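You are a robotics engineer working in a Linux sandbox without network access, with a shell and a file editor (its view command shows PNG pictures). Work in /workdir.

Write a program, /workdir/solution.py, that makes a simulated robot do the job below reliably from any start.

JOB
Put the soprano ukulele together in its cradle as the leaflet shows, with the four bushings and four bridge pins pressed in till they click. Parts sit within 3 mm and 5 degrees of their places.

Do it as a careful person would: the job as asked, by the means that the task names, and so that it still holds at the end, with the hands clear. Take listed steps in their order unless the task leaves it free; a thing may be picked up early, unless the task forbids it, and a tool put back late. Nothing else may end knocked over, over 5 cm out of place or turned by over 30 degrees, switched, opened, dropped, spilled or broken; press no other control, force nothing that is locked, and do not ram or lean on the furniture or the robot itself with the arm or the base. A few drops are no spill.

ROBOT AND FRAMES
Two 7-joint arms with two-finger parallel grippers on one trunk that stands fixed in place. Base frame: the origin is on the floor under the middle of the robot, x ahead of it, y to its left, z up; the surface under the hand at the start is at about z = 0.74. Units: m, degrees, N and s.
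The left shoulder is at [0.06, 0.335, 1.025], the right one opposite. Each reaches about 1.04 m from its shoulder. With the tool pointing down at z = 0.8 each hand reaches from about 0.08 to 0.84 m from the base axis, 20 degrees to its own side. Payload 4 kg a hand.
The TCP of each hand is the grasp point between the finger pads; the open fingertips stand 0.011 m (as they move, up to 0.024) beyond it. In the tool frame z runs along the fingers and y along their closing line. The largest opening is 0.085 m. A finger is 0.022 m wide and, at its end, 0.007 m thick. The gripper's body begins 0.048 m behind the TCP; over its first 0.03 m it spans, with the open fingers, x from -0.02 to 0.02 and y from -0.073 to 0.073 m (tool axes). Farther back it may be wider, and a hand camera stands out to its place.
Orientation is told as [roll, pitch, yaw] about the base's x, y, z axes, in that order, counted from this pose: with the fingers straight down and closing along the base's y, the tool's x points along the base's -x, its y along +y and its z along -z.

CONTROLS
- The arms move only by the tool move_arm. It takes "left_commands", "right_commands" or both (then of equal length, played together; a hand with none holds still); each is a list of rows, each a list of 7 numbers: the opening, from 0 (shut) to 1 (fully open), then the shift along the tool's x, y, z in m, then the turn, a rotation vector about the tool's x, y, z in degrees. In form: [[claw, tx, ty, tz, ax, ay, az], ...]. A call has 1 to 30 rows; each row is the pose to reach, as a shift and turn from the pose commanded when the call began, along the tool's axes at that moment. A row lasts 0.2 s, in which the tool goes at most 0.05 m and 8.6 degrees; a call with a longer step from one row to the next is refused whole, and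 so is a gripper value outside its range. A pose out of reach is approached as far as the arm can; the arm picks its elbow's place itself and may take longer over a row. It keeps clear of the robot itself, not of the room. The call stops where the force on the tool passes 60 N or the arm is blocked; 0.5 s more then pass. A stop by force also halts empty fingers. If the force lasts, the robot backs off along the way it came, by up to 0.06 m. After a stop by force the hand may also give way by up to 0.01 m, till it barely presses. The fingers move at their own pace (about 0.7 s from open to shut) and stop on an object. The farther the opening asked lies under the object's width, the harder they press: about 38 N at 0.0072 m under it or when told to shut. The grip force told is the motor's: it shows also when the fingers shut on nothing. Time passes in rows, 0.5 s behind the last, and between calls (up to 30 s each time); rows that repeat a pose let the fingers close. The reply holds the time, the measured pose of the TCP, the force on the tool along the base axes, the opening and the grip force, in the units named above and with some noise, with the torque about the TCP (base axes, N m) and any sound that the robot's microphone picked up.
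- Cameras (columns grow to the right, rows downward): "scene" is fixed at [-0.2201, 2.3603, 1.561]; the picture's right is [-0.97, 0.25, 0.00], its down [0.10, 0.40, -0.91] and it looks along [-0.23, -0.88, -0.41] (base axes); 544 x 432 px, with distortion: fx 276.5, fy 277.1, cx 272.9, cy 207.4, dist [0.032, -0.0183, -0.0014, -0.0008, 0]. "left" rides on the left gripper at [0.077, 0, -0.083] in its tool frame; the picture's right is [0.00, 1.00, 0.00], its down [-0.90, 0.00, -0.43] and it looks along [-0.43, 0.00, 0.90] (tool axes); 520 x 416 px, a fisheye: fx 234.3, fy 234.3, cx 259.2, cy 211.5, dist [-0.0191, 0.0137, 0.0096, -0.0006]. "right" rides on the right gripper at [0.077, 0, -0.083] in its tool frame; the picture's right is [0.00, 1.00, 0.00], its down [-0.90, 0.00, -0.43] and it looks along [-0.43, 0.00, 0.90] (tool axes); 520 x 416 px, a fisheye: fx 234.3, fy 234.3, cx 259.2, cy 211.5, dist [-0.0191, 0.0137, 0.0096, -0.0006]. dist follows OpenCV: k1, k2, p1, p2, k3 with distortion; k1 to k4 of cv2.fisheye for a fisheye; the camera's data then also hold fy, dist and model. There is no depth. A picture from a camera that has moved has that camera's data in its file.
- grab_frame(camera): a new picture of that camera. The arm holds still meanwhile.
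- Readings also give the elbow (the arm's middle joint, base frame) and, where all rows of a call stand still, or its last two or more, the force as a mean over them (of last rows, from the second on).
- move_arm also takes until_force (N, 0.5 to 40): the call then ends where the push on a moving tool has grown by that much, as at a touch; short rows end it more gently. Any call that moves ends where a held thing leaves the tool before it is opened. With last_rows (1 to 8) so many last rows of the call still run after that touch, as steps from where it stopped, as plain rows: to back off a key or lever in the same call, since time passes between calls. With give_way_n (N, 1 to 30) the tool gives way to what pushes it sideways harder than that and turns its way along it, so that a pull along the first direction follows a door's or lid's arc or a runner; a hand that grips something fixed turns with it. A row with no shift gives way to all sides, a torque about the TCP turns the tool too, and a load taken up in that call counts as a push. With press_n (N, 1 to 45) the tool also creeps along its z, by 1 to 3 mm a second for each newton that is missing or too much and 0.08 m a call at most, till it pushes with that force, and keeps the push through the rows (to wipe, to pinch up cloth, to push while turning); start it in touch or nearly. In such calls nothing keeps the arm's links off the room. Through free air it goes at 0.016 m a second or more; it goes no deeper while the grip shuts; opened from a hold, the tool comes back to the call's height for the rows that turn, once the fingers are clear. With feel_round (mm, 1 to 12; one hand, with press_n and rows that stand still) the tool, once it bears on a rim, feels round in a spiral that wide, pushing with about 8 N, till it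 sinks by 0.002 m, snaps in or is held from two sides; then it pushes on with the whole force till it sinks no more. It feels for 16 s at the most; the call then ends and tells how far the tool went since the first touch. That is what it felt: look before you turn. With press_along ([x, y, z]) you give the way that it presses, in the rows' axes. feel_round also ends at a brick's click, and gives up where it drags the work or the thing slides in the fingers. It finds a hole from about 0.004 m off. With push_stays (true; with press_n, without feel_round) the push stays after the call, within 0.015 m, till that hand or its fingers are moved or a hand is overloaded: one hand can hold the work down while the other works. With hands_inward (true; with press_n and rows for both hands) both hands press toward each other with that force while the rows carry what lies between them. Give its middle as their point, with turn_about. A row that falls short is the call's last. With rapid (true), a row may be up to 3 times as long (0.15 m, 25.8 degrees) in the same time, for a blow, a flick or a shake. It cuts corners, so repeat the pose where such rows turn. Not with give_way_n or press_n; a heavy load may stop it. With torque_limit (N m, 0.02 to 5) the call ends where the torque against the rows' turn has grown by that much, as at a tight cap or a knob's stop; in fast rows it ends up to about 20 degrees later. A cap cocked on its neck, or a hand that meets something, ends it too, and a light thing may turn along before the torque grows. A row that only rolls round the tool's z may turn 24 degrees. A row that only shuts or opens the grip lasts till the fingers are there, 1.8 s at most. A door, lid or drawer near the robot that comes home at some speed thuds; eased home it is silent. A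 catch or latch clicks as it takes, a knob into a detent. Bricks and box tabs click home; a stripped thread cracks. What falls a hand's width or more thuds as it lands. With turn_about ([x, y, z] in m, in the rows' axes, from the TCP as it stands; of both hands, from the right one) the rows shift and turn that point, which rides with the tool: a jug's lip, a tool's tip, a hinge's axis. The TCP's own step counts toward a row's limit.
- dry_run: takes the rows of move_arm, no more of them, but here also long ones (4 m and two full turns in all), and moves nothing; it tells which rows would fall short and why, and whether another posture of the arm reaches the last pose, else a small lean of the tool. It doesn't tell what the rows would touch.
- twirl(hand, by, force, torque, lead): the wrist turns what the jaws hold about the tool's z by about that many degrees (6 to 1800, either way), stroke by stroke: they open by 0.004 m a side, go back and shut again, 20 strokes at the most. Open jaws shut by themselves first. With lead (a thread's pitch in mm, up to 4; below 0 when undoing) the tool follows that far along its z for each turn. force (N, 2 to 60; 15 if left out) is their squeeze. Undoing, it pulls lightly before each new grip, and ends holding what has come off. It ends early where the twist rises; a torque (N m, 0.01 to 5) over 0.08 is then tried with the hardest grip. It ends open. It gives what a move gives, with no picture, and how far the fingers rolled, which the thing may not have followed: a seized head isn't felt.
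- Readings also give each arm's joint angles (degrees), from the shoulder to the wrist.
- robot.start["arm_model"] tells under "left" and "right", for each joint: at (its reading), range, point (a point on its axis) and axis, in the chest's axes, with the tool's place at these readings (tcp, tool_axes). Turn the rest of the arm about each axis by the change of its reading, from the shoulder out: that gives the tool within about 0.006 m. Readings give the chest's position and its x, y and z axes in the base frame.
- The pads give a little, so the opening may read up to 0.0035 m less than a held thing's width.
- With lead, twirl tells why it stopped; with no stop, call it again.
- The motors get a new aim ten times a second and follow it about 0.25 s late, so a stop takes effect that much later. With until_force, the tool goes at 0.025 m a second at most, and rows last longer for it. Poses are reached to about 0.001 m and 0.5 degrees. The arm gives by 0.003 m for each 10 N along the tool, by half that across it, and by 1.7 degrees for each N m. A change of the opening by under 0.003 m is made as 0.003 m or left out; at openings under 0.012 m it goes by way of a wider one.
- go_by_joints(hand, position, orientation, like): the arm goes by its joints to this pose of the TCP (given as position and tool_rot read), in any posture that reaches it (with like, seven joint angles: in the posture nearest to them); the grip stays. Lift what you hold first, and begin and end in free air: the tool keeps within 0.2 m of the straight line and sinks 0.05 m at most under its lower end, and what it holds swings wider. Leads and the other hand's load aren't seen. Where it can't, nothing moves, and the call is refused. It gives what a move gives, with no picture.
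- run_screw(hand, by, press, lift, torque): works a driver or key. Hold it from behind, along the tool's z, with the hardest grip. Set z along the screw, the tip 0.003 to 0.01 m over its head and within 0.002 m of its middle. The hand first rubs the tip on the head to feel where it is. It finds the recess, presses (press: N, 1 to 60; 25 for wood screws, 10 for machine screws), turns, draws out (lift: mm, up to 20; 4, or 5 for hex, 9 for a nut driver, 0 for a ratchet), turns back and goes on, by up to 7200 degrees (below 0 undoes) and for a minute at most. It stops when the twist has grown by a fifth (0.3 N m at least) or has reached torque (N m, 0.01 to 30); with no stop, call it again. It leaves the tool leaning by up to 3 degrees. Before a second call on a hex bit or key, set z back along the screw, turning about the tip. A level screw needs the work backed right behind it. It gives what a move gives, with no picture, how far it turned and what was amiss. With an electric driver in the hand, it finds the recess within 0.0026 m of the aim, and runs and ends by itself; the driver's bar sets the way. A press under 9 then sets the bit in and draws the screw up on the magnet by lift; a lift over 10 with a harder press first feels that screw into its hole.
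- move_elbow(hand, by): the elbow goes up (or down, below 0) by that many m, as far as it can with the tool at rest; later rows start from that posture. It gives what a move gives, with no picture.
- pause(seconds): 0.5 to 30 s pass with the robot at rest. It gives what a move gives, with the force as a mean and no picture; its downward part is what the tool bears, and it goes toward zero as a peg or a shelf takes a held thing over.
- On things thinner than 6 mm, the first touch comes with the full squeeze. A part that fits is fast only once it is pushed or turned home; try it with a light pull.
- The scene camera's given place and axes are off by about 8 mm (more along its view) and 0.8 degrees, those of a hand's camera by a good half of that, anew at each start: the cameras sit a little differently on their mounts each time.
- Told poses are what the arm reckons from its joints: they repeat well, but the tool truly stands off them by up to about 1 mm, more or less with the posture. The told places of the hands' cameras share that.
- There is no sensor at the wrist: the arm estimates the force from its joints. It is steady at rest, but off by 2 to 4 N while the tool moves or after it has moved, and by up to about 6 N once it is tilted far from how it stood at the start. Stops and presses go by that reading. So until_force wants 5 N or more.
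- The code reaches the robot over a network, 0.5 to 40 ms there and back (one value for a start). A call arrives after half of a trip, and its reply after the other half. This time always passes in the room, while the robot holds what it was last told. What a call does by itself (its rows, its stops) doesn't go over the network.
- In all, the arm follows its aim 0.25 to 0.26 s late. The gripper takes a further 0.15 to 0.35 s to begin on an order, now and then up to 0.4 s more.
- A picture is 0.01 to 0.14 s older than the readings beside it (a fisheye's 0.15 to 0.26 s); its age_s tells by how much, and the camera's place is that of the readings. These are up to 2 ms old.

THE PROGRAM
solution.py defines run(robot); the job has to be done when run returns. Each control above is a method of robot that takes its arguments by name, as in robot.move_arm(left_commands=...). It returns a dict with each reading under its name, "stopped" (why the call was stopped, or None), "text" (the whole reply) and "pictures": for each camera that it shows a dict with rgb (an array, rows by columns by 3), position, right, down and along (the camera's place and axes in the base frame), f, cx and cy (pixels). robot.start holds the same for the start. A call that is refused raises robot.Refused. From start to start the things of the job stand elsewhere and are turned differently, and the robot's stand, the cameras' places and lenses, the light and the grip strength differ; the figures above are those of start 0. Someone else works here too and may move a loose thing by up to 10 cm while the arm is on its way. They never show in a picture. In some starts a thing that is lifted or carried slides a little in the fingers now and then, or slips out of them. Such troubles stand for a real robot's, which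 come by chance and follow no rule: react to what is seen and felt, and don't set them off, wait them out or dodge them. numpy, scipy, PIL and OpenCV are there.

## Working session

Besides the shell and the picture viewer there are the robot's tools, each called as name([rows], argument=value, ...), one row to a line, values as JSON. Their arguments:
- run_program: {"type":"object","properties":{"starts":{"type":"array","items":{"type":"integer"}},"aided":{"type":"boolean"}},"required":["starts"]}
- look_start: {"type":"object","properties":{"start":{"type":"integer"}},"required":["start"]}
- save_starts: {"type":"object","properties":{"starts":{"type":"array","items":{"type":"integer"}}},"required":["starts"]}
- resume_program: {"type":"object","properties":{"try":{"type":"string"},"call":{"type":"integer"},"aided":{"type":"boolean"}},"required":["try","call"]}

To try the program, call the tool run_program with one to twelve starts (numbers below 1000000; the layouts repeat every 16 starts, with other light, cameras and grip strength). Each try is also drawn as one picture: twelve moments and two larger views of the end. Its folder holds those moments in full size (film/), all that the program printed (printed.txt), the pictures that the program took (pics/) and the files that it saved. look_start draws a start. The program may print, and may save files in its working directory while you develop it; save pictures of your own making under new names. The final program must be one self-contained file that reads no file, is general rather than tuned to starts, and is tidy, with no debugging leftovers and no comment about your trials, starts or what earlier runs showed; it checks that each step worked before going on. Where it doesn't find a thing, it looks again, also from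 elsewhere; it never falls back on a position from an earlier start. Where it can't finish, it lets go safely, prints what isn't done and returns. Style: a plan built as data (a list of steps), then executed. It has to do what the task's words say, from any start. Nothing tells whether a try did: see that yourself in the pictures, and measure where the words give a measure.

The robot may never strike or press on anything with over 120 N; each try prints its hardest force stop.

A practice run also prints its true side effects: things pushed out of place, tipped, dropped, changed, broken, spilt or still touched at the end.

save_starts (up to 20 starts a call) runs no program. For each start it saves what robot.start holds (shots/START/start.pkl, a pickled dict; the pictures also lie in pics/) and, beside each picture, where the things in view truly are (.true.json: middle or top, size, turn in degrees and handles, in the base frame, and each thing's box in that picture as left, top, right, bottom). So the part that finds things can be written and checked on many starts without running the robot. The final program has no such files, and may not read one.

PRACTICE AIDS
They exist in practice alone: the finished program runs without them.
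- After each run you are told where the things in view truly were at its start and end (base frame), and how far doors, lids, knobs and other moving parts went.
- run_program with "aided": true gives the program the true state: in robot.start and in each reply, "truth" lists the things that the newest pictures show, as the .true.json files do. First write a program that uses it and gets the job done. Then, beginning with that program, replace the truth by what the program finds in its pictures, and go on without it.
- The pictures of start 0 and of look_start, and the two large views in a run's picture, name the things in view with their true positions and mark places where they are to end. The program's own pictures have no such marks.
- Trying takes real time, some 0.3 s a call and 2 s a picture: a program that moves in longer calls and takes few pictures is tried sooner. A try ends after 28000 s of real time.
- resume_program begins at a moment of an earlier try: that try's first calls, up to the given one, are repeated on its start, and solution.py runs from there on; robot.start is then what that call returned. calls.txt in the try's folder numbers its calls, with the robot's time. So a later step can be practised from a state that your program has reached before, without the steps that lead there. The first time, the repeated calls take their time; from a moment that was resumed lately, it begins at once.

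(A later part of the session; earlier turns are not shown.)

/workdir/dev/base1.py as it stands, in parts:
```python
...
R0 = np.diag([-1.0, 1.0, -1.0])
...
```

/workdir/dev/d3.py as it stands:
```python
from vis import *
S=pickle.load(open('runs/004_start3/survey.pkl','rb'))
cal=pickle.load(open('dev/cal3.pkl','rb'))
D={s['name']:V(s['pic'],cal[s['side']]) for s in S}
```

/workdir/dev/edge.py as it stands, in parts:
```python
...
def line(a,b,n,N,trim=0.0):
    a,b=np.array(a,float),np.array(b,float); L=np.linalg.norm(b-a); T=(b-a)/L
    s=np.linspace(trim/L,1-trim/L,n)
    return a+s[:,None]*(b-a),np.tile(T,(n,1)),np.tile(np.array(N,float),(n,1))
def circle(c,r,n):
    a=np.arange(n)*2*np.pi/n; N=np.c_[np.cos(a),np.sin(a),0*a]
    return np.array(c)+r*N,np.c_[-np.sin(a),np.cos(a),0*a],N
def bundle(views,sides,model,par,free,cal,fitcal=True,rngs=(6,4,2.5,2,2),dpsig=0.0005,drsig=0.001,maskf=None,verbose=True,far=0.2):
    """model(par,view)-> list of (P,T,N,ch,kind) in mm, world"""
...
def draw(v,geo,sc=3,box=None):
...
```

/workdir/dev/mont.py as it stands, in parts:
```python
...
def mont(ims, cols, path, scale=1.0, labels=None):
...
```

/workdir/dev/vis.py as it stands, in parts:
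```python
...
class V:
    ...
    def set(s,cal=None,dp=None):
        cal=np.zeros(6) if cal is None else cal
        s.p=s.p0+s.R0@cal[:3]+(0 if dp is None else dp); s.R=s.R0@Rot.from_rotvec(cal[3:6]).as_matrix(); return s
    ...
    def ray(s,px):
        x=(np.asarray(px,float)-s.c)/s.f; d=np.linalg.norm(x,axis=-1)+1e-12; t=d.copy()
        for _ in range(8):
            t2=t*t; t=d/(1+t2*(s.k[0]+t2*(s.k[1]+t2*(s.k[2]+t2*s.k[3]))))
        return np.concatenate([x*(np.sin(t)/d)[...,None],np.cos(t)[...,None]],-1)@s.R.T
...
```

View /workdir/v/a.png

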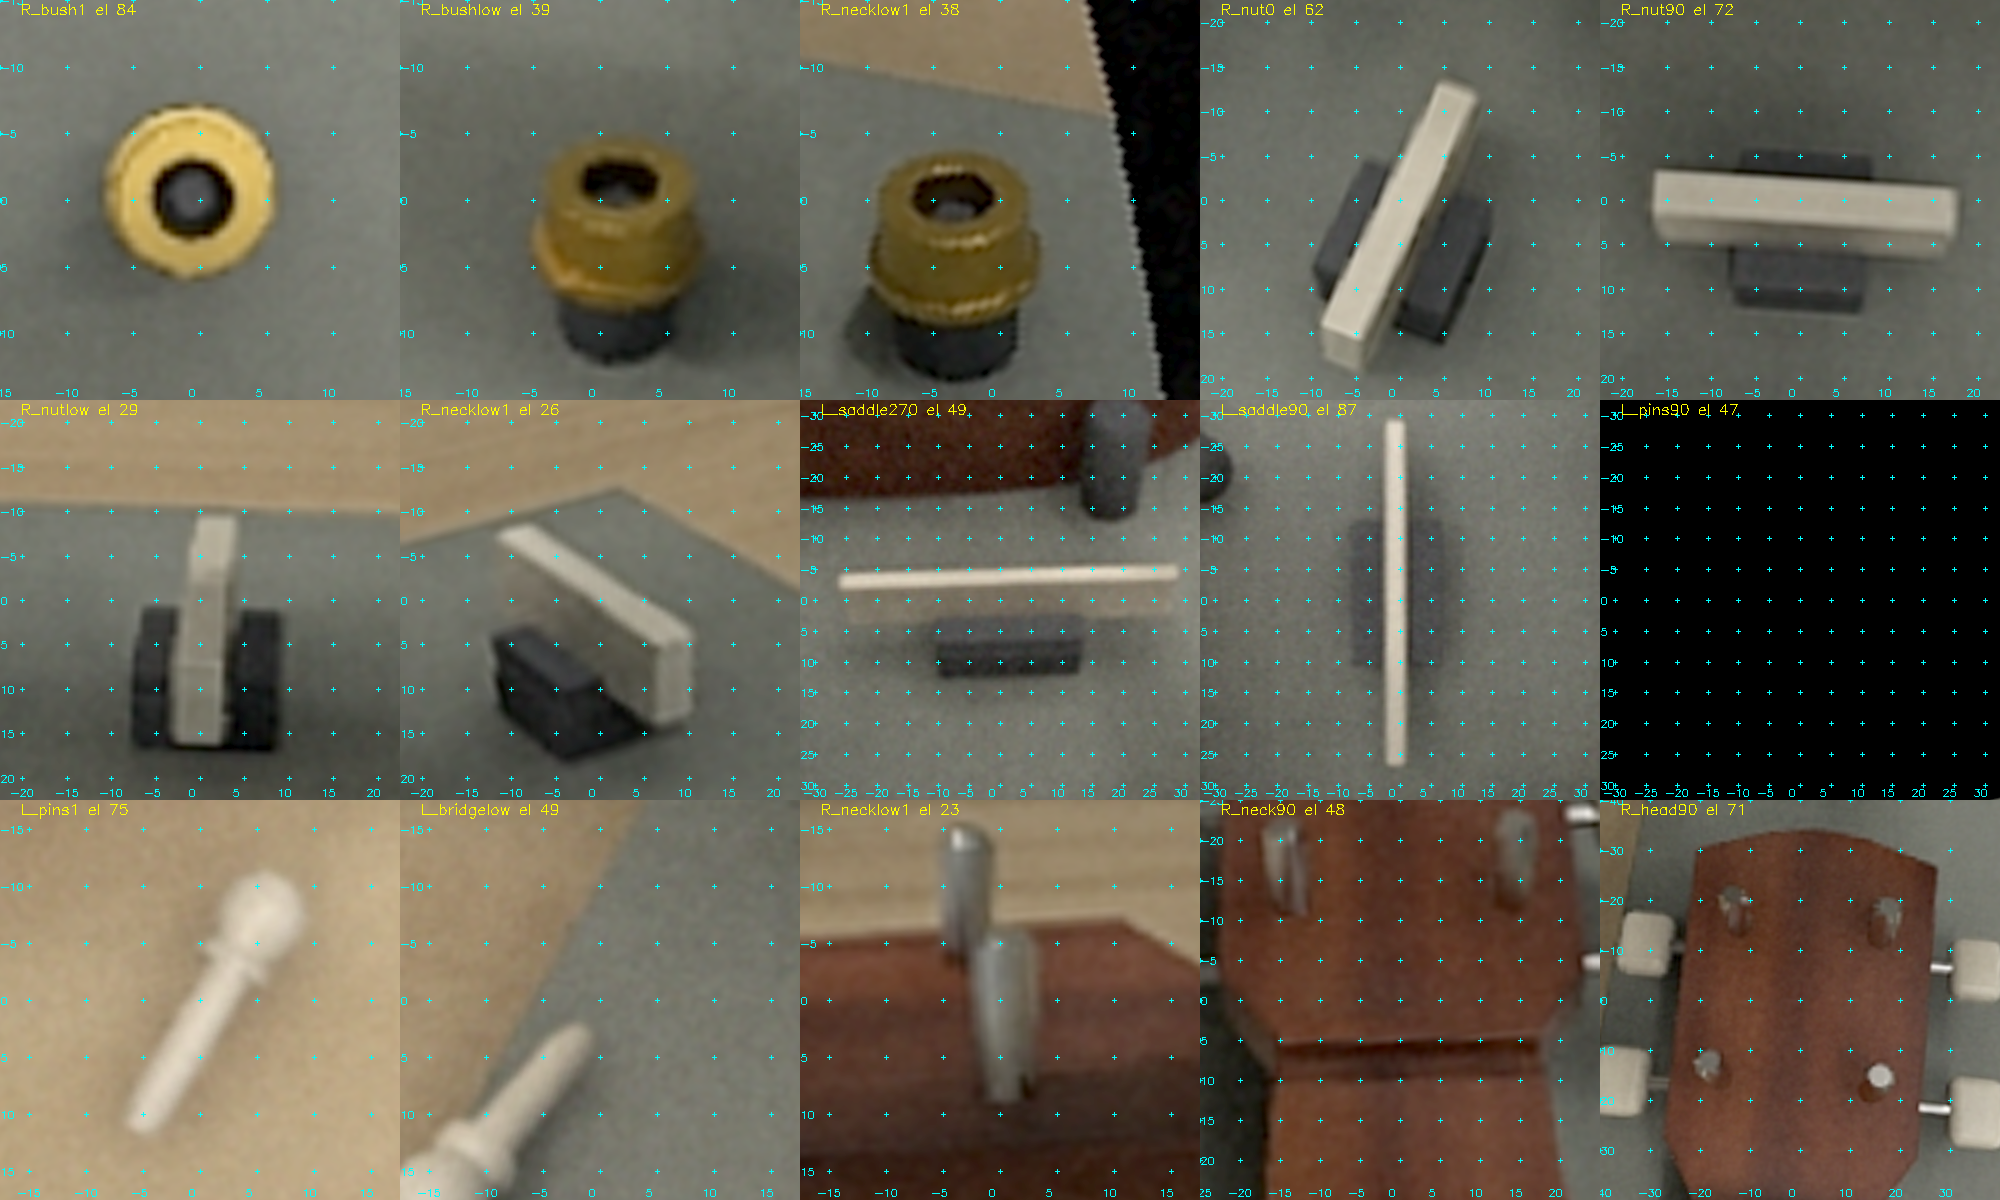

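```bash
cd /workdir; cat > dev/m_all.py <<'EOF'
from d3 import *
from edge import *
import m_body
cal=pickle.load(open('dev/cal3b.pkl','rb'))
SS={s['name']:s for s in S}
for n in D: D[n].name=n; D[n].set(cal[SS[n]['side']])
def place(E,p,pre):
    Rz=Rot.from_euler('xyz',[p.get(pre+'rx',0),p.get(pre+'ry',0),p[pre+'yaw']],degrees=True).as_matrix(); t=np.array([p[pre+'x'],p[pre+'y'],p[pre+'z']])
    return [(P@Rz.T+t,T@Rz.T,N@Rz.T,c,k) for P,T,N,c,k in E]
def far_side(E,v,key):
    # keep only edges whose side face looks away from the camera; decision cached
    if not hasattr(v,'keep'): v.keep={}
    out=[]
    for i,(P,T,N,c,k) in enumerate(E):
        if (key,i) not in v.keep:
            d=v.p*1000-P; d/=np.linalg.norm(d,axis=1)[:,None]
            v.keep[key,i]=(d*N).sum(1)<0.03
        m=v.keep[key,i]; out.append((P[m],T[m],N[m],c,k))
    return [e for e in out if len(e[0])]
def seg(a,b,n,trim=1.5):
    a,b=np.array(a,float),np.array(b,float); t=b-a; N=np.array([t[1],-t[0],0]); N/=np.linalg.norm(N)
    return line(a,b,n,N,trim)
def sym(a,b,n,ch,k,trim=1.5):
    m=np.array([-1,1,1]); return [(*seg(a,b,n,trim),ch,k),(*seg(np.array(b)*m,np.array(a)*m,n,trim),ch,k)]
def neck(p,v):
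    hz=p['n_hz']
    O=sym([p['n_w1'],-173,0],[p['n_w0'],0,0],30,'red',-1,3)+sym([p['n_w0'],0,0],[p['n_dn'],0,0],4,'red',-1)+sym([p['n_dn'],0,0],[p['n_dw'],p['n_dl'],0],4,'red',-1)+[(*seg([p['n_dw'],p['n_dl'],0],[-p['n_dw'],p['n_dl'],0],6),'red',-1)]
    O+=sym([p['n_ha'],p['n_hav'],hz],[p['n_hb'],p['n_hbv'],hz],12,'red',-1)+sym([p['n_hb'],p['n_hbv'],hz],[p['n_hc'],p['n_hcv'],hz],4,'red',-1,2)
    O+=sym([13,p['n_e1'],hz],[p['n_ha'],p['n_hav'],hz],3,'red',-1)+sym([0,p['n_e0'],hz],[13,p['n_e1'],hz],3,'red',-1)
    E=far_side(place(O,p,'n_'),v,'neck')
    # steps at the nut slot, seen from the head side: bright top above a dark wall
    if v.p[1]*1000<p['n_y']-195:
        E+=place([(*seg([-15,p['n_s0'],0],[15,p['n_s0'],0],10),'R',-1),(*seg([-15,p['n_s2'],p['n_rz']],[15,p['n_s2'],p['n_rz']],10),'R',-1),
                  (*seg([-15,p['n_s2'],hz],[15,p['n_s2'],hz],10),'R',1)],p,'n_') if v.p[1]*1000<p['n_y']-230 else place([(*seg([-15,p['n_s0'],0],[15,p['n_s0'],0],10),'R',-1)],p,'n_')
    if v.p[1]*1000>p['n_y']-150:
        E+=place([(*seg([-15,p['n_s1'],p['n_rz']],[15,p['n_s1'],p['n_rz']],10),'R',1)],p,'n_')
    return E
FR=[346*(1-2**(-k/12)) for k in range(1,16)]
def fret(p,v):
    L=p['f_L']
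    O=sym([p['f_w0'],0,0],[p['f_w1'],L,0],30,'lum',1,3)+[(*seg([-p['f_w0'],0,0],[p['f_w0'],0,0],8),'lum',1),(*seg([p['f_w1'],L,0],[-p['f_w1'],L,0],8),'lum',1)]
    E=far_side(place(O,p,'f_'),v,'fret')
    M=[(*seg([-14,f*p['f_s']/346+p['f_o'],p['f_h']],[14,f*p['f_s']/346+p['f_o'],p['f_h']],6),'lum',2) for f in FR]
    M+=[(*circle([0,p[k],0],p['f_hr'],10),'lum',1) for k in('f_h0','f_h1')]
    return E+place(M,p,'f_')
def bridge(p,v):
    a,b=p['b_a'],p['b_b']
    O=sym([a,-b,0],[a,b,0],6,'lum',1)+[(*seg([-a,-b,0],[a,-b,0],14),'red',-1),(*seg([a,b,0],[-a,b,0],14),'red',-1)]
    M=[(*circle([u*13,p['b_hv'],0],p['b_hr'],10),'R',1) for u in(-1.5,-.5,.5,1.5)]+[(*circle([u*p['b_du'],p['b_dv'],0],p['b_dr'],10),'R',1) for u in(-1,1)]
    M+=[(*seg([-26,p['b_s0'],0],[26,p['b_s0'],0],14),'R',1),(*seg([26,p['b_s1'],0],[-26,p['b_s1'],0],14),'R',1)]+sym([p['b_sl'],p['b_s0'],0],[p['b_sl'],p['b_s1'],0],2,'R',1,1.2)
    return far_side(place(O,p,'b_'),v,'bridge')+place(M,p,'b_')
def body(p,v):
    return m_body.body({k[2:]:x for k,x in p.items() if k[:2]=='o_'},v)
def bush(p,v):
    E=[]
    for i,(x,y) in enumerate([(0,0),(30,-45),(60,0),(90,-45)]):
        E+=far_side([(*circle([p['u_x']+x,p['u_y']+y,p['u_z']],p['u_ro'],16),'warm',-1)],v,'bush%d'%i) if v.p[2]*1000-768<2*np.hypot(v.p[0]*1000-530-x,v.p[1]*1000+330-y) else []
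        E.append((*circle([p['u_x']+x,p['u_y']+y,p['u_z']],p['u_ri'],10),'warm',1))
    return E
def fingers(p,v):
    s=SS[v.name]; g=s['gap']*1000
    R=v.R0@np.array([[0,1,0],[-0.9026,0,-0.4305],[-0.4305,0,0.9026]]); t=v.p0*1000-R@[76.8,0,-83]
    tip=p['g_tip']-44+np.sqrt(57.5**2-(g/2-5.5)**2); h=g/2+p['g_in']; w=p['g_w']; E=[]
    for k in(-1,1):
        if g>30:
            E+=[(*line([-w,k*h,tip],[w,k*h,tip],8,[0,0,1],2.5),'R',1),(*line([-w,k*h,tip],[-w,k*h,tip-18],8,[0,-k,0],2.5),'R',1)]
        E+=[(*line([w,k*h,tip],[w,k*(h+7),tip],3,[0,0,1],2),'R',1)]
    return [(P@R.T+t,T@R.T,N@R.T,c,k) for P,T,N,c,k in E]
par={'o_'+k:x for k,x in dict(x=581.7,y=60.3,z=808.4,yaw=0,rx=0,ry=0,r0=21.68,r1=24.87,r4=32.44,hp=13,hv=111.8,hr=2.03,mw=10.75,mn=7.15,mv=-58.85).items()}
par.update(n_x=727,n_y=-46,n_z=797,n_yaw=0,n_rx=0,n_ry=0,n_w0=20.8,n_w1=17.2,n_dn=6.7,n_dw=10.2,n_dl=13,n_hz=-4,n_ha=27,n_hav=-265,n_hb=25.3,n_hbv=-202,n_hc=17.5,n_hcv=-186,n_e0=-272,n_e1=-270,n_s0=-173,n_s1=-178.5,n_s2=-181.5,n_rz=0)
par.update(f_x=734,f_y=14.5,f_z=767,f_yaw=0,f_L=211,f_w0=17.2,f_w1=22,f_s=346,f_o=0,f_h=0.5,f_h0=79,f_h1=146,f_hr=2)
par.update(b_x=719,b_y=299.4,b_z=768,b_yaw=0,b_a=36,b_b=13,b_hv=5,b_hr=2,b_du=31,b_dv=0,b_dr=1.9,b_s0=-8.7,b_s1=-5.3,b_sl=27.3)
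par.update(u_x=529.5,u_y=-330.5,u_z=768,u_ro=5.3,u_ri=2.8,g_tip=11,g_in=0,g_w=11)
def model(p,v):
    E=[]
    for f,c,r in((neck,[728,-175],230),(fret,[735,120],200),(bridge,[720,300],130),(body,[583,100],200),(bush,[575,-350],160)):
        if np.hypot(*(v.p0[:2]*1000-c))<r: E+=f(p,v)
    return E
if __name__=='__main__':
    names=[s['name'] for s in S if s['name'] not in('settle','L_hand','L_hand90','R_hand','R_mort270low','R_mort270','R_heel90low','L_pins0','L_pins1','L_pins90','L_saddle0','L_saddle270','L_saddle90','L_over','R_over','R_rest')]
    vs=[D[n] for n in names]; sides=[SS[n]['side'] for n in names]
    pose=[k for k in par if k[2:] in('x','y','z','yaw')]
    p,c,dp,st=bundle(vs,sides,model,par,pose,cal,rngs=(7,5),far=0.19)
    fixed=('n_s0','b_dv','o_rx','o_ry','f_o','f_h')
    p,c,dp,st=bundle(vs,sides,model,p,[k for k in par if k[0]!='g' and k not in fixed]+['n_s0'],c,rngs=(4,3,2,2),far=0.19)
    for n,d,s in zip(names,dp,st): print(n,d.round(2),s[0],round(s[1],2))
    pickle.dump((p,c,dict(zip(names,dp))),open('dev/geo3.pkl','wb'))
    mont([draw(D[n],model(p,D[n]),2,(100,60,420,260)) for n in('R_head0','R_neck2','R_head180','R_necklow1','L_bridge0','L_fret1')],3,'v/a.png')
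EOF
time python3 dev/m_all.py
```

```text
Traceback (most recent call last):
  File "/workdir/dev/m_all.py", line 83, in <module>
    p,c,dp,st=bundle(vs,sides,model,par,pose,cal,rngs=(7,5),far=0.19)
              ~~~~~~^^^^^^^^^^^^^^^^^^^^^^^^^^^^^^^^^^^^^^^^^^^^^^^^^
  File "/workdir/dev/edge.py", line 64, in bundle
    r=res(x,i); w=M[i][2]/(1+(r/(0.25*rng))**2)**2/0.5**2
  File "/workdir/dev/edge.py", line 59, in res
    setv(x,i); P=np.concatenate([g[0] for g in geo(x,i)])/1000
                 ~~~~~~~~~~~~~~^^^^^^^^^^^^^^^^^^^^^^^^^^
ValueError: need at least one array to concatenate

real	0m2.012s
user	0m1.963s
sys	0m0.173s
```

View /workdir/v/a.png

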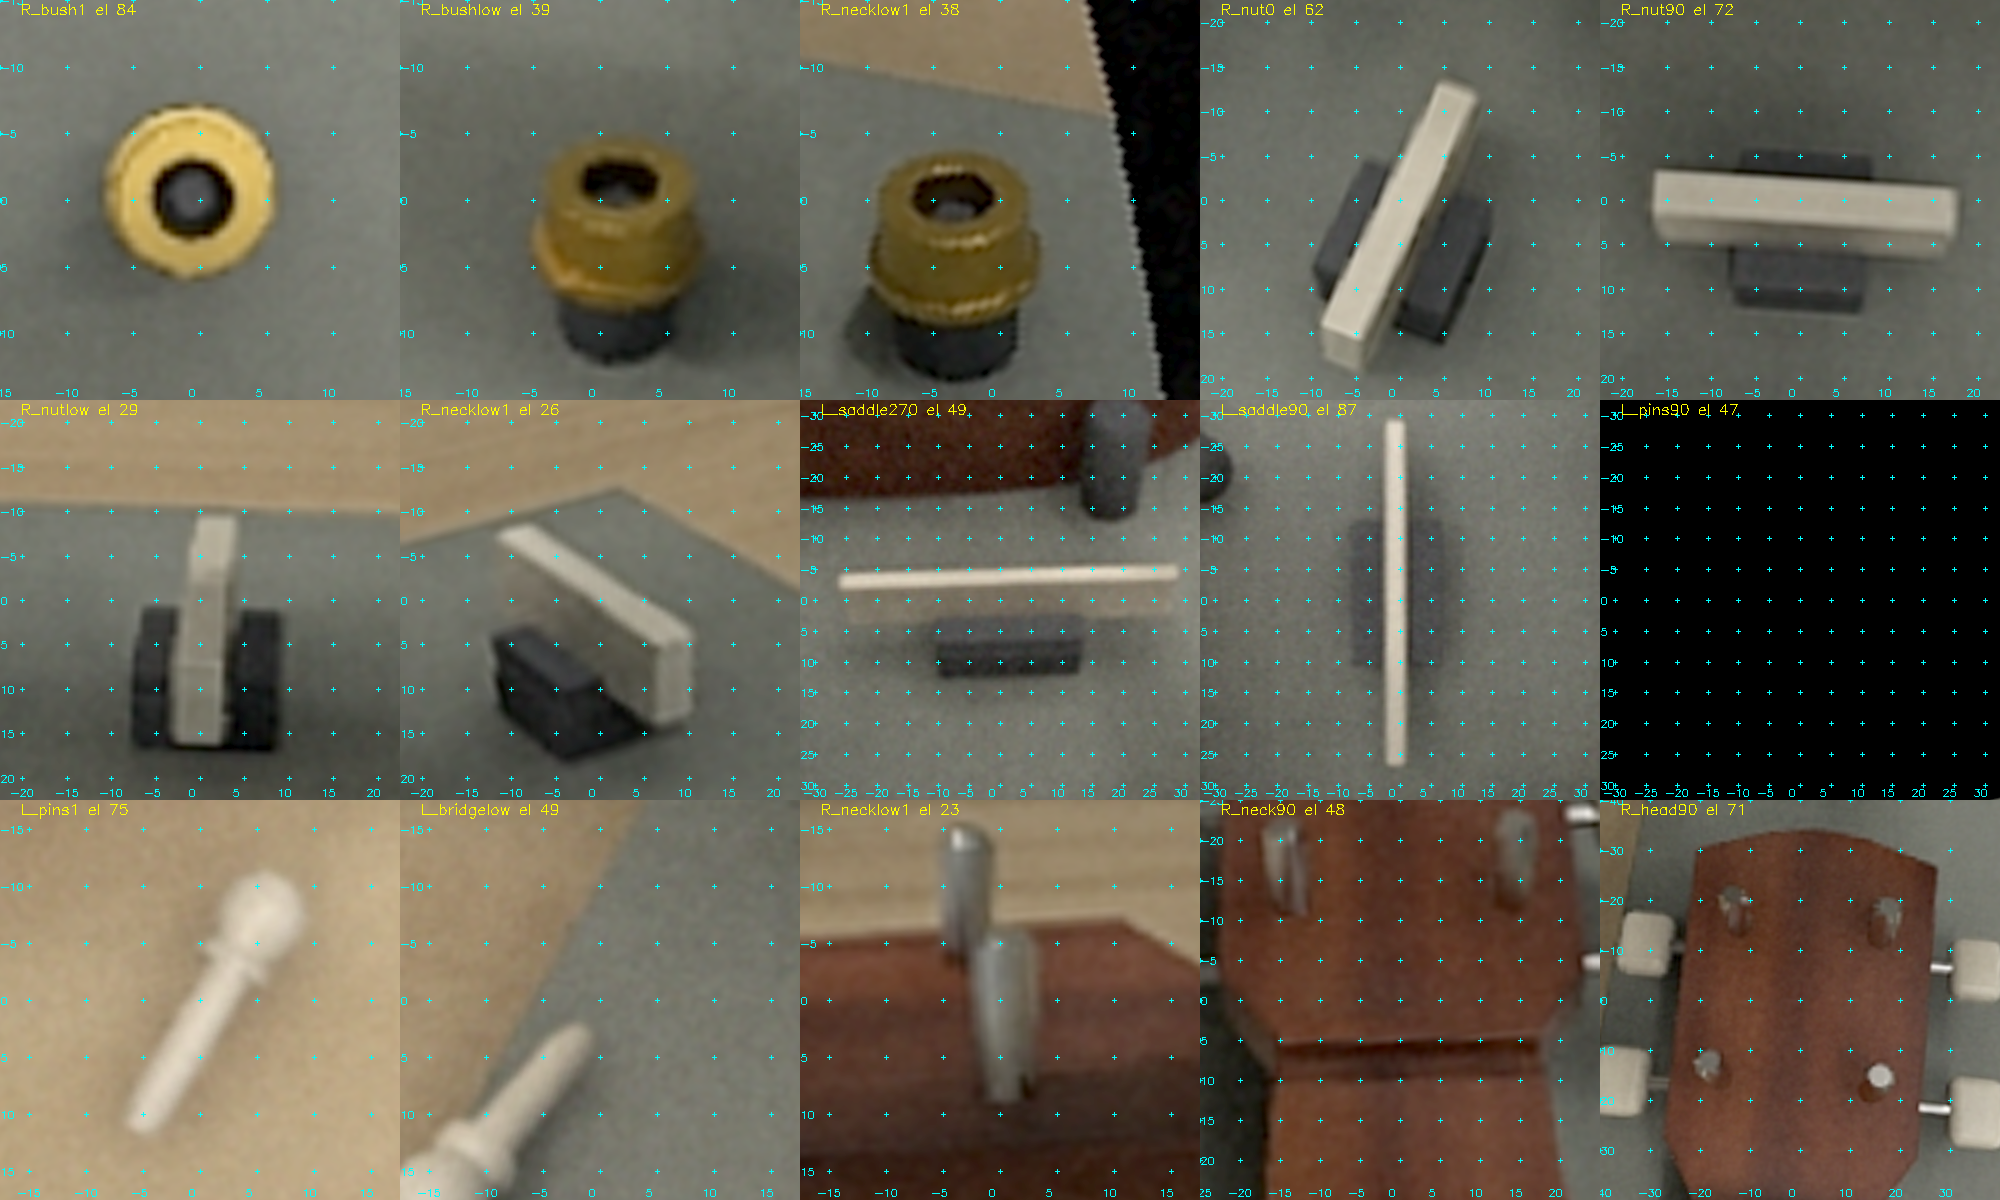

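```bash
cd /workdir; sed -i "s/    vs=\[D\[n\] for n in names\]; sides/    names=[n for n in names if model(par,D[n])]\n    vs=[D[n] for n in names]; sides/" dev/m_all.py; time python3 dev/m_all.py
```

```text
Traceback (most recent call last):
  File "/workdir/dev/m_all.py", line 84, in <module>
    p,c,dp,st=bundle(vs,sides,model,par,pose,cal,rngs=(7,5),far=0.19)
              ~~~~~~^^^^^^^^^^^^^^^^^^^^^^^^^^^^^^^^^^^^^^^^^^^^^^^^^
  File "/workdir/dev/edge.py", line 64, in bundle
    r=res(x,i); w=M[i][2]/(1+(r/(0.25*rng))**2)**2/0.5**2
  File "/workdir/dev/edge.py", line 60, in res
    return ((views[i].proj(P)-M[i][0])*M[i][1]).sum(1)
             ~~~~~~~~~~~~~~~~^~~~~~~~
ValueError: operands could not be broadcast together with shapes (149,2) (157,2) 

real	0m2.647s
user	0m2.728s
sys	0m0.088s
```

```bash
cd /workdir; sed -i "s/v.p\[2\]\*1000-768<2\*np.hypot(v.p\[0\]\*1000-530-x,v.p\[1\]/v.p0[2]*1000-768<2*np.hypot(v.p0[0]*1000-530-x,v.p0[1]/; s/v.p\[1\]\*1000<p\['n_y'\]/v.p0[1]*1000<-46/g; s/v.p\[1\]\*1000>p\['n_y'\]/v.p0[1]*1000>-46/" dev/m_all.py; time python3 dev/m_all.py
```

```text
o_x=581.99(0.14) o_y=60.37(0.13) o_z=808.45(0.49) o_yaw=0.10(0.04) n_x=727.03(0.17) n_y=-46.18(0.14) n_z=794.70(0.47) n_yaw=0.15(0.04) f_x=734.93(0.19) f_y=13.70(0.15) f_z=768.38(0.48) f_yaw=0.19(0.06) b_x=719.07(0.21) b_y=299.58(0.17) b_z=769.25(0.49) b_yaw=0.15(0.08) u_x=530.79(0.19) u_y=-330.40(0.17) u_z=767.65(0.46)
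left [ 3.4516 -0.4316  5.6618] [-0.4612  0.3973  0.0909]
right [-3.6554 -2.8909 -3.2137] [-0.3714 -0.1894 -0.1741]
o_x=582.19(0.15) o_y=60.20(0.14) o_z=808.36(0.50) o_yaw=0.08(0.04) o_r0=21.75(0.03) o_r1=24.89(0.03) o_r4=32.45(0.04) o_hp=12.97(0.03) o_hv=111.90(0.13) o_hr=2.03(0.02) o_mw=10.84(0.08) o_mn=7.18(0.08) o_mv=-58.81(0.08) n_x=727.51(0.18) n_y=-47.49(0.28) n_z=792.82(0.52) n_yaw=0.07(0.04) n_rx=-0.13(0.09) n_ry=-0.08(0.26) n_w0=21.30(0.10) n_w1=17.25(0.08) n_dn=6.89(0.19) n_dw=10.90(0.20) n_dl=14.05(0.13) n_hz=-3.91(0.26) n_ha=28.84(0.13) n_hav=-262.62(0.34) n_hb=26.05(0.16) n_hbv=-196.24(2.60) n_hc=25.31(2.43) n_hcv=-193.11(9.49) n_e0=-270.79(0.35) n_e1=-268.52(0.34) n_s1=-177.88(0.56) n_s2=-181.82(0.36) n_rz=1.08(0.44) f_x=734.26(0.23) f_y=14.36(0.20) f_z=768.31(0.48) f_yaw=0.09(0.07) f_L=210.70(0.28) f_w0=17.22(0.15) f_w1=21.87(0.13) f_s=344.29(0.44) f_h0=78.66(0.14) f_h1=145.27(0.20) f_hr=2.12(0.04) b_x=718.80(0.22) b_y=299.16(0.24) b_z=769.21(0.50) b_yaw=0.11(0.08) b_a=35.82(0.07) b_b=12.78(0.09) b_hv=5.02(0.06) b_hr=2.22(0.02) b_du=30.98(0.08) b_dr=1.97(0.04) b_s0=-8.79(0.07) b_s1=-5.08(0.07) b_sl=27.48(0.09) u_x=529.99(0.20) u_y=-330.41(0.18) u_z=768.28(0.47) u_ro=5.71(0.05) u_ri=3.06(0.02) n_s0=-172.19(0.36)
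left [ 3.3435 -0.5033  5.8448] [-0.4246  0.4202  0.1334]
right [-3.8301 -2.3133 -4.2262] [-0.1594 -0.1435 -0.1574]
R_bush0 [ 0.06  0.08  0.02  0.07 -0.    0.37] 57 0.12
R_bush1 [-0.05  0.09  0.18  0.02 -0.07  0.37] 66 0.18
R_bushlow [-0.09  0.1   0.08 -0.04  0.08  0.11] 54 0.25
R_nutlow [ 0.25  0.12  0.08 -0.05 -0.05  0.14] 14 0.27
R_nut0 [-0.04 -0.03  0.04 -0.04  0.1  -0.09] 15 0.05
R_head0 [-0.02  0.06  0.16  0.04 -0.06  0.41] 52 0.07
R_head1 [-0.03  0.09 -0.04  0.03  0.08 -0.23] 48 0.06
R_neck1 [-0.02 -0.12 -0.21  0.04 -0.12 -0.15] 66 0.08
R_neck2 [-0.3   0.11 -0.01  0.11  0.17  0.33] 56 0.08
R_neck3 [-0.35  0.18 -0.07  0.17  0.17 -0.37] 75 0.09
R_necklow3 [-0.08  0.48 -0.11  0.08  0.34  0.13] 34 0.15
R_necklow2 [ 0.18 -0.02  0.1  -0.14 -0.02  0.06] 37 0.1
R_necklow1 [-0.15  0.32  0.19 -0.04  0.18  0.17] 49 0.15
R_mort0 [-0.45 -0.03 -0.18  0.23 -0.03 -0.42] 192 0.11
R_mort1 [-0.8   0.02 -0.03  0.38 -0.12  0.01] 192 0.07
R_mort90 [-0.7  -0.24  0.03 -0.12 -0.18 -0.49] 122 0.11
R_mort90b [-0.75 -0.05 -0.2  -0.17 -0.3  -0.49] 192 0.09
R_heel90 [-0.41 -0.16  0.16  0.09 -0.31 -0.4 ] 137 0.08
R_neck90 [-0.07 -0.08  0.15 -0.01 -0.13  0.13] 70 0.09
R_head90 [-0.07 -0.15 -0.06 -0.07  0.19 -0.38] 62 0.11
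R_nut90 [ 0.07 -0.2  -0.34 -0.04  0.14  0.05] 48 0.1
R_bush90 [ 0.16 -0.26 -0.09 -0.12 -0.13  0.54] 49 0.09
R_bush180 [-0.2  -0.17  0.07 -0.16 -0.06  0.31] 48 0.15
R_head180 [-0.39 -0.17  0.13 -0.25  0.11 -0.11] 74 0.09
L_holes0 [ 0.04 -0.11  0.12 -0.   -0.2   0.9 ] 210 0.09
L_holes1 [ 0.35  0.06  0.23 -0.14 -0.22  0.38] 210 0.08
L_rose [ 0.26 -0.31 -0.33  0.    0.24  0.08] 232 0.09
L_mort [ 0.48  0.05 -0.13 -0.25 -0.15 -0.16] 192 0.08
L_fret0 [ 0.45  0.42  0.01 -0.32  0.02 -0.06] 133 0.1
L_fret1 [ 0.11  0.17 -0.22 -0.06  0.04  0.15] 155 0.12
L_fret2 [ 0.35  0.24  0.   -0.23  0.21 -0.07] 244 0.13
L_bridge0 [-0.29  0.1  -0.09  0.11  0.02 -0.29] 189 0.11
L_bridge90 [ 0.1  -0.18 -0.03  0.06 -0.05  0.02] 115 0.14
L_fret90 [ 0.18 -0.02  0.03  0.08 -0.44 -0.08] 123 0.09
L_holes90 [ 0.3  -0.17  0.22  0.11 -0.18 -0.04] 67 0.06
L_holes90low [ 0.26 -0.3   0.26 -0.13  0.37 -0.39] 98 0.1
L_mort90 [ 0.33 -0.14 -0.01  0.14 -0.09 -0.3 ] 192 0.11
L_holes180 [ 0.79 -0.05  0.1   0.43  0.   -0.1 ] 210 0.07
L_holes270 [ 0.33  0.21 -0.13  0.22  0.37 -0.28] 162 0.13
L_bridge270 [ 0.18  0.07 -0.05 -0.02  0.05  0.24] 117 0.16
real	0m58.047s
user	1m31.697s
sys	0m0.140s
```

```bash
cd /workdir; cat > dev/t2.py <<'EOF'
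from m_all import *
p,c,dp=pickle.load(open('dev/geo3.pkl','rb'))
for n in D: D[n].set(c[SS[n]['side']])
import edge
edge.fingermask=lambda v,q: np.ones(len(q))
for side,names in (('left',['L_holes180','L_pins1','L_pins0','L_holes270']),('right',['R_bush0','R_bush180','R_rest','R_bush90','R_nut90'])):
    vs=[D[n] for n in names]
    q,cc,_,st=bundle(vs,[side]*len(vs),fingers,p,['g_tip','g_in','g_w'],c,fitcal=False,rngs=(5,3,2,2),dpsig=1e-7,drsig=1e-7); print(st)
    q,cc,_,st=bundle(vs,[side]*len(vs),fingers,p,[],c,fitcal=True,rngs=(5,3,2,2),dpsig=1e-7,drsig=1e-7); print(st)
for n in D: D[n].set(c[SS[n]['side']])
mont([draw(D['L_holes180'],fingers(p,D['L_holes180']),5,(110,230,210,330)),draw(D['L_holes180'],fingers(p,D['L_holes180']),5,(310,230,410,330)),draw(D['R_bush1'],fingers(p,D['R_bush1']),5,(210,220,310,320)),draw(D['R_hand'],fingers(p,D['R_hand']),5,(210,220,310,320))],4,'v/a.png')
EOF
python3 dev/t2.py
```

```text
g_tip=10.26(0.13) g_in=-0.06(0.06) g_w=10.87(0.12)
[(34, np.float64(0.1831505029788753)), (26, np.float64(0.10809110384881154)), (23, np.float64(0.13910612936623848)), (31, np.float64(0.20373752311123106))]

left [ 3.9159 -1.9907  6.7077] [-1.0495  0.1916  0.3592]
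[(34, np.float64(0.0684988601029003)), (27, np.float64(0.11639418241662099)), (25, np.float64(0.09232390388645663)), (31, np.float64(0.12404593448628162))]
g_tip=14.27(0.35) g_in=1.60(0.15) g_w=14.31(0.32)
[(28, np.float64(0.11199176948052145)), (28, np.float64(0.07668179497386488)), (31, np.float64(0.12347870095384447)), (28, np.float64(0.10463908326169011)), (28, np.float64(0.07000279852040062))]

right [-3.2411 -4.1927 -3.3109] [-1.1033 -0.3013 -0.06  ]
[(34, np.float64(0.10168500264584462)), (32, np.float64(0.07160224509230423)), (32, np.float64(0.09094392728053657)), (32, np.float64(0.0938096150874669)), (32, np.float64(0.06473972172250034))]
```

View /workdir/v/a.png

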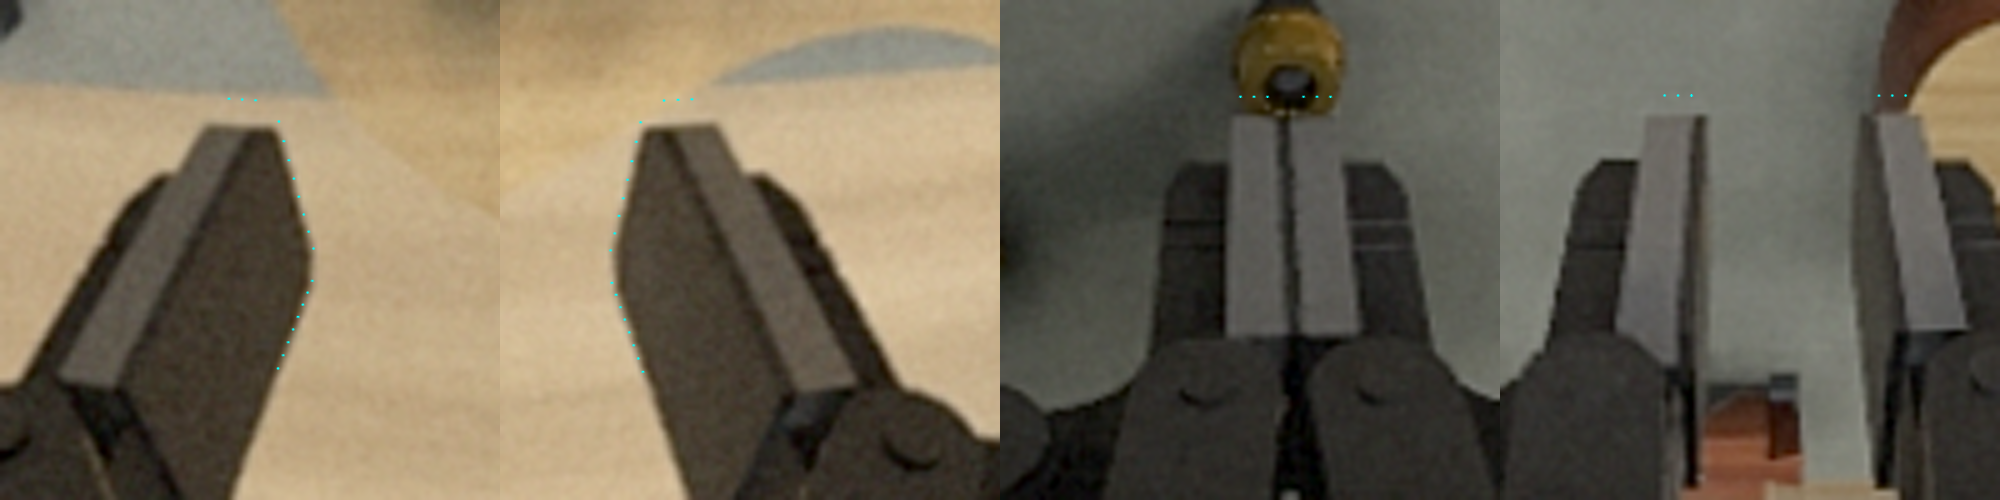

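```bash
cd /workdir; cat > dev/t2.py <<'EOF'
from m_all import *
p,c,dp=pickle.load(open('dev/geo3.pkl','rb'))
for n in D: D[n].set(c[SS[n]['side']])
import edge
edge.fingermask=lambda v,q: np.ones(len(q))
def fingers(p,v):
    s=SS[v.name]; g=s['gap']*1000
    R=v.R0@np.array([[0,1,0],[-0.9026,0,-0.4305],[-0.4305,0,0.9026]]); t=v.p0*1000-R@[76.8,0,-83]
    tip=p['tip']; a=p['xn']; b=p['xf']; E=[]
    for k in(-1,1):
        h=k*(g/2+p['in'])+p['y']; o=h+k*p['th']
        if g>30:
            E+=[(*line([b,h,tip],[a,h,tip],8,[0,0,1],3),'R',1),(*line([b,h,tip],[b,h,tip-22],8,[0,-k,0],3),'R',1)]
        E+=[(*line([a,h,tip],[a,o,tip],3,[0,0,1],2),'R',1),(*line([a,o,tip],[a,o,tip-9],4,[0,k,0],2),'R',1)]
    return [(P@R.T+t,T@R.T,N@R.T,c,k) for P,T,N,c,k in E]
p=dict(tip=9.5,xn=9,xf=-11,y=0,th=7); p['in']=0
for side,names in (('left',['L_holes180','L_pins1','L_pins0','L_holes270']),('right',['R_bush0','R_bush180','R_rest','R_bush90','R_nut90'])):
    vs=[D[n] for n in names]
    q,cc,_,st=bundle(vs,[side]*len(vs),fingers,p,['tip','xn','xf','y','th'],c,fitcal=False,rngs=(4,3,2,2),dpsig=1e-7,drsig=1e-7); print(st)
    if side=='left': ql=q
# corner rays
def tool(v):
    R=v.R0@np.array([[0,1,0],[-0.9026,0,-0.4305],[-0.4305,0,0.9026]]); return R,v.p0*1000-R@[76.8,0,-83]
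for n,pts in (('L_holes180',[(110+272/5,230+127/5),(110+122/5,230+385/5),(110+313/5,230+275/5),(310+143/5,230+127/5),(310+300/5,230+390/5),(310+113/5,230+275/5)]),):
    v=D[n]; R,t=tool(v); cp=R.T@(v.p*1000-t); print('cam',cp)
    for px in pts:
        r=R.T@v.ray(np.array(px)-0.4); print(cp+r*((np.sign(r[1])*42.6-cp[1])/r[1]))
v=D['R_bush1']; R,t=tool(v); cp=R.T@(v.p*1000-t); print('cam',cp)
for px in [(210+288/5,220+115/5),(210+288/5,220+335/5)]:
    r=R.T@v.ray(np.array(px)-0.4); print(cp+r*((q['xn']-cp[0])/r[0]),cp+r*((11-cp[0])/r[0]))
EOF
python3 dev/t2.py
```

```text
tip=10.55(0.10) xn=8.16(0.12) xf=-11.14(0.08) y=0.09(0.03) th=8.31(0.11)
[(46, np.float64(0.1257305077351003)), (31, np.float64(0.08968387201009133)), (31, np.float64(0.0876139106922281)), (45, np.float64(0.14377546898511803))]
tip=10.73(0.09) xn=8.49(0.10) xf=-10.90(0.08) y=-0.13(0.02) th=8.34(0.10)
[(45, np.float64(0.08747822423052919)), (46, np.float64(0.06539526767914167)), (44, np.float64(0.08954028065135028)), (46, np.float64(0.0899604808866167)), (46, np.float64(0.08346583369876537))]
cam [ 74.7394   3.3435 -77.5092]
[  8.8438 -42.6      9.5179]
[ 11.1318 -42.6    -27.0162]
[-10.982  -42.6      9.3414]
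[ 8.3926 42.6    10.2629]
[ 13.3863  42.6    -28.7923]
[-10.198   42.6      8.8193]
cam [ 80.7087  -3.8301 -85.8201]
[ 8.4867  0.3772 24.2799] [11.      0.2307 20.4485]
[  8.4867  -0.4933 -11.1829] [ 11.      -0.6094 -13.7802]
```

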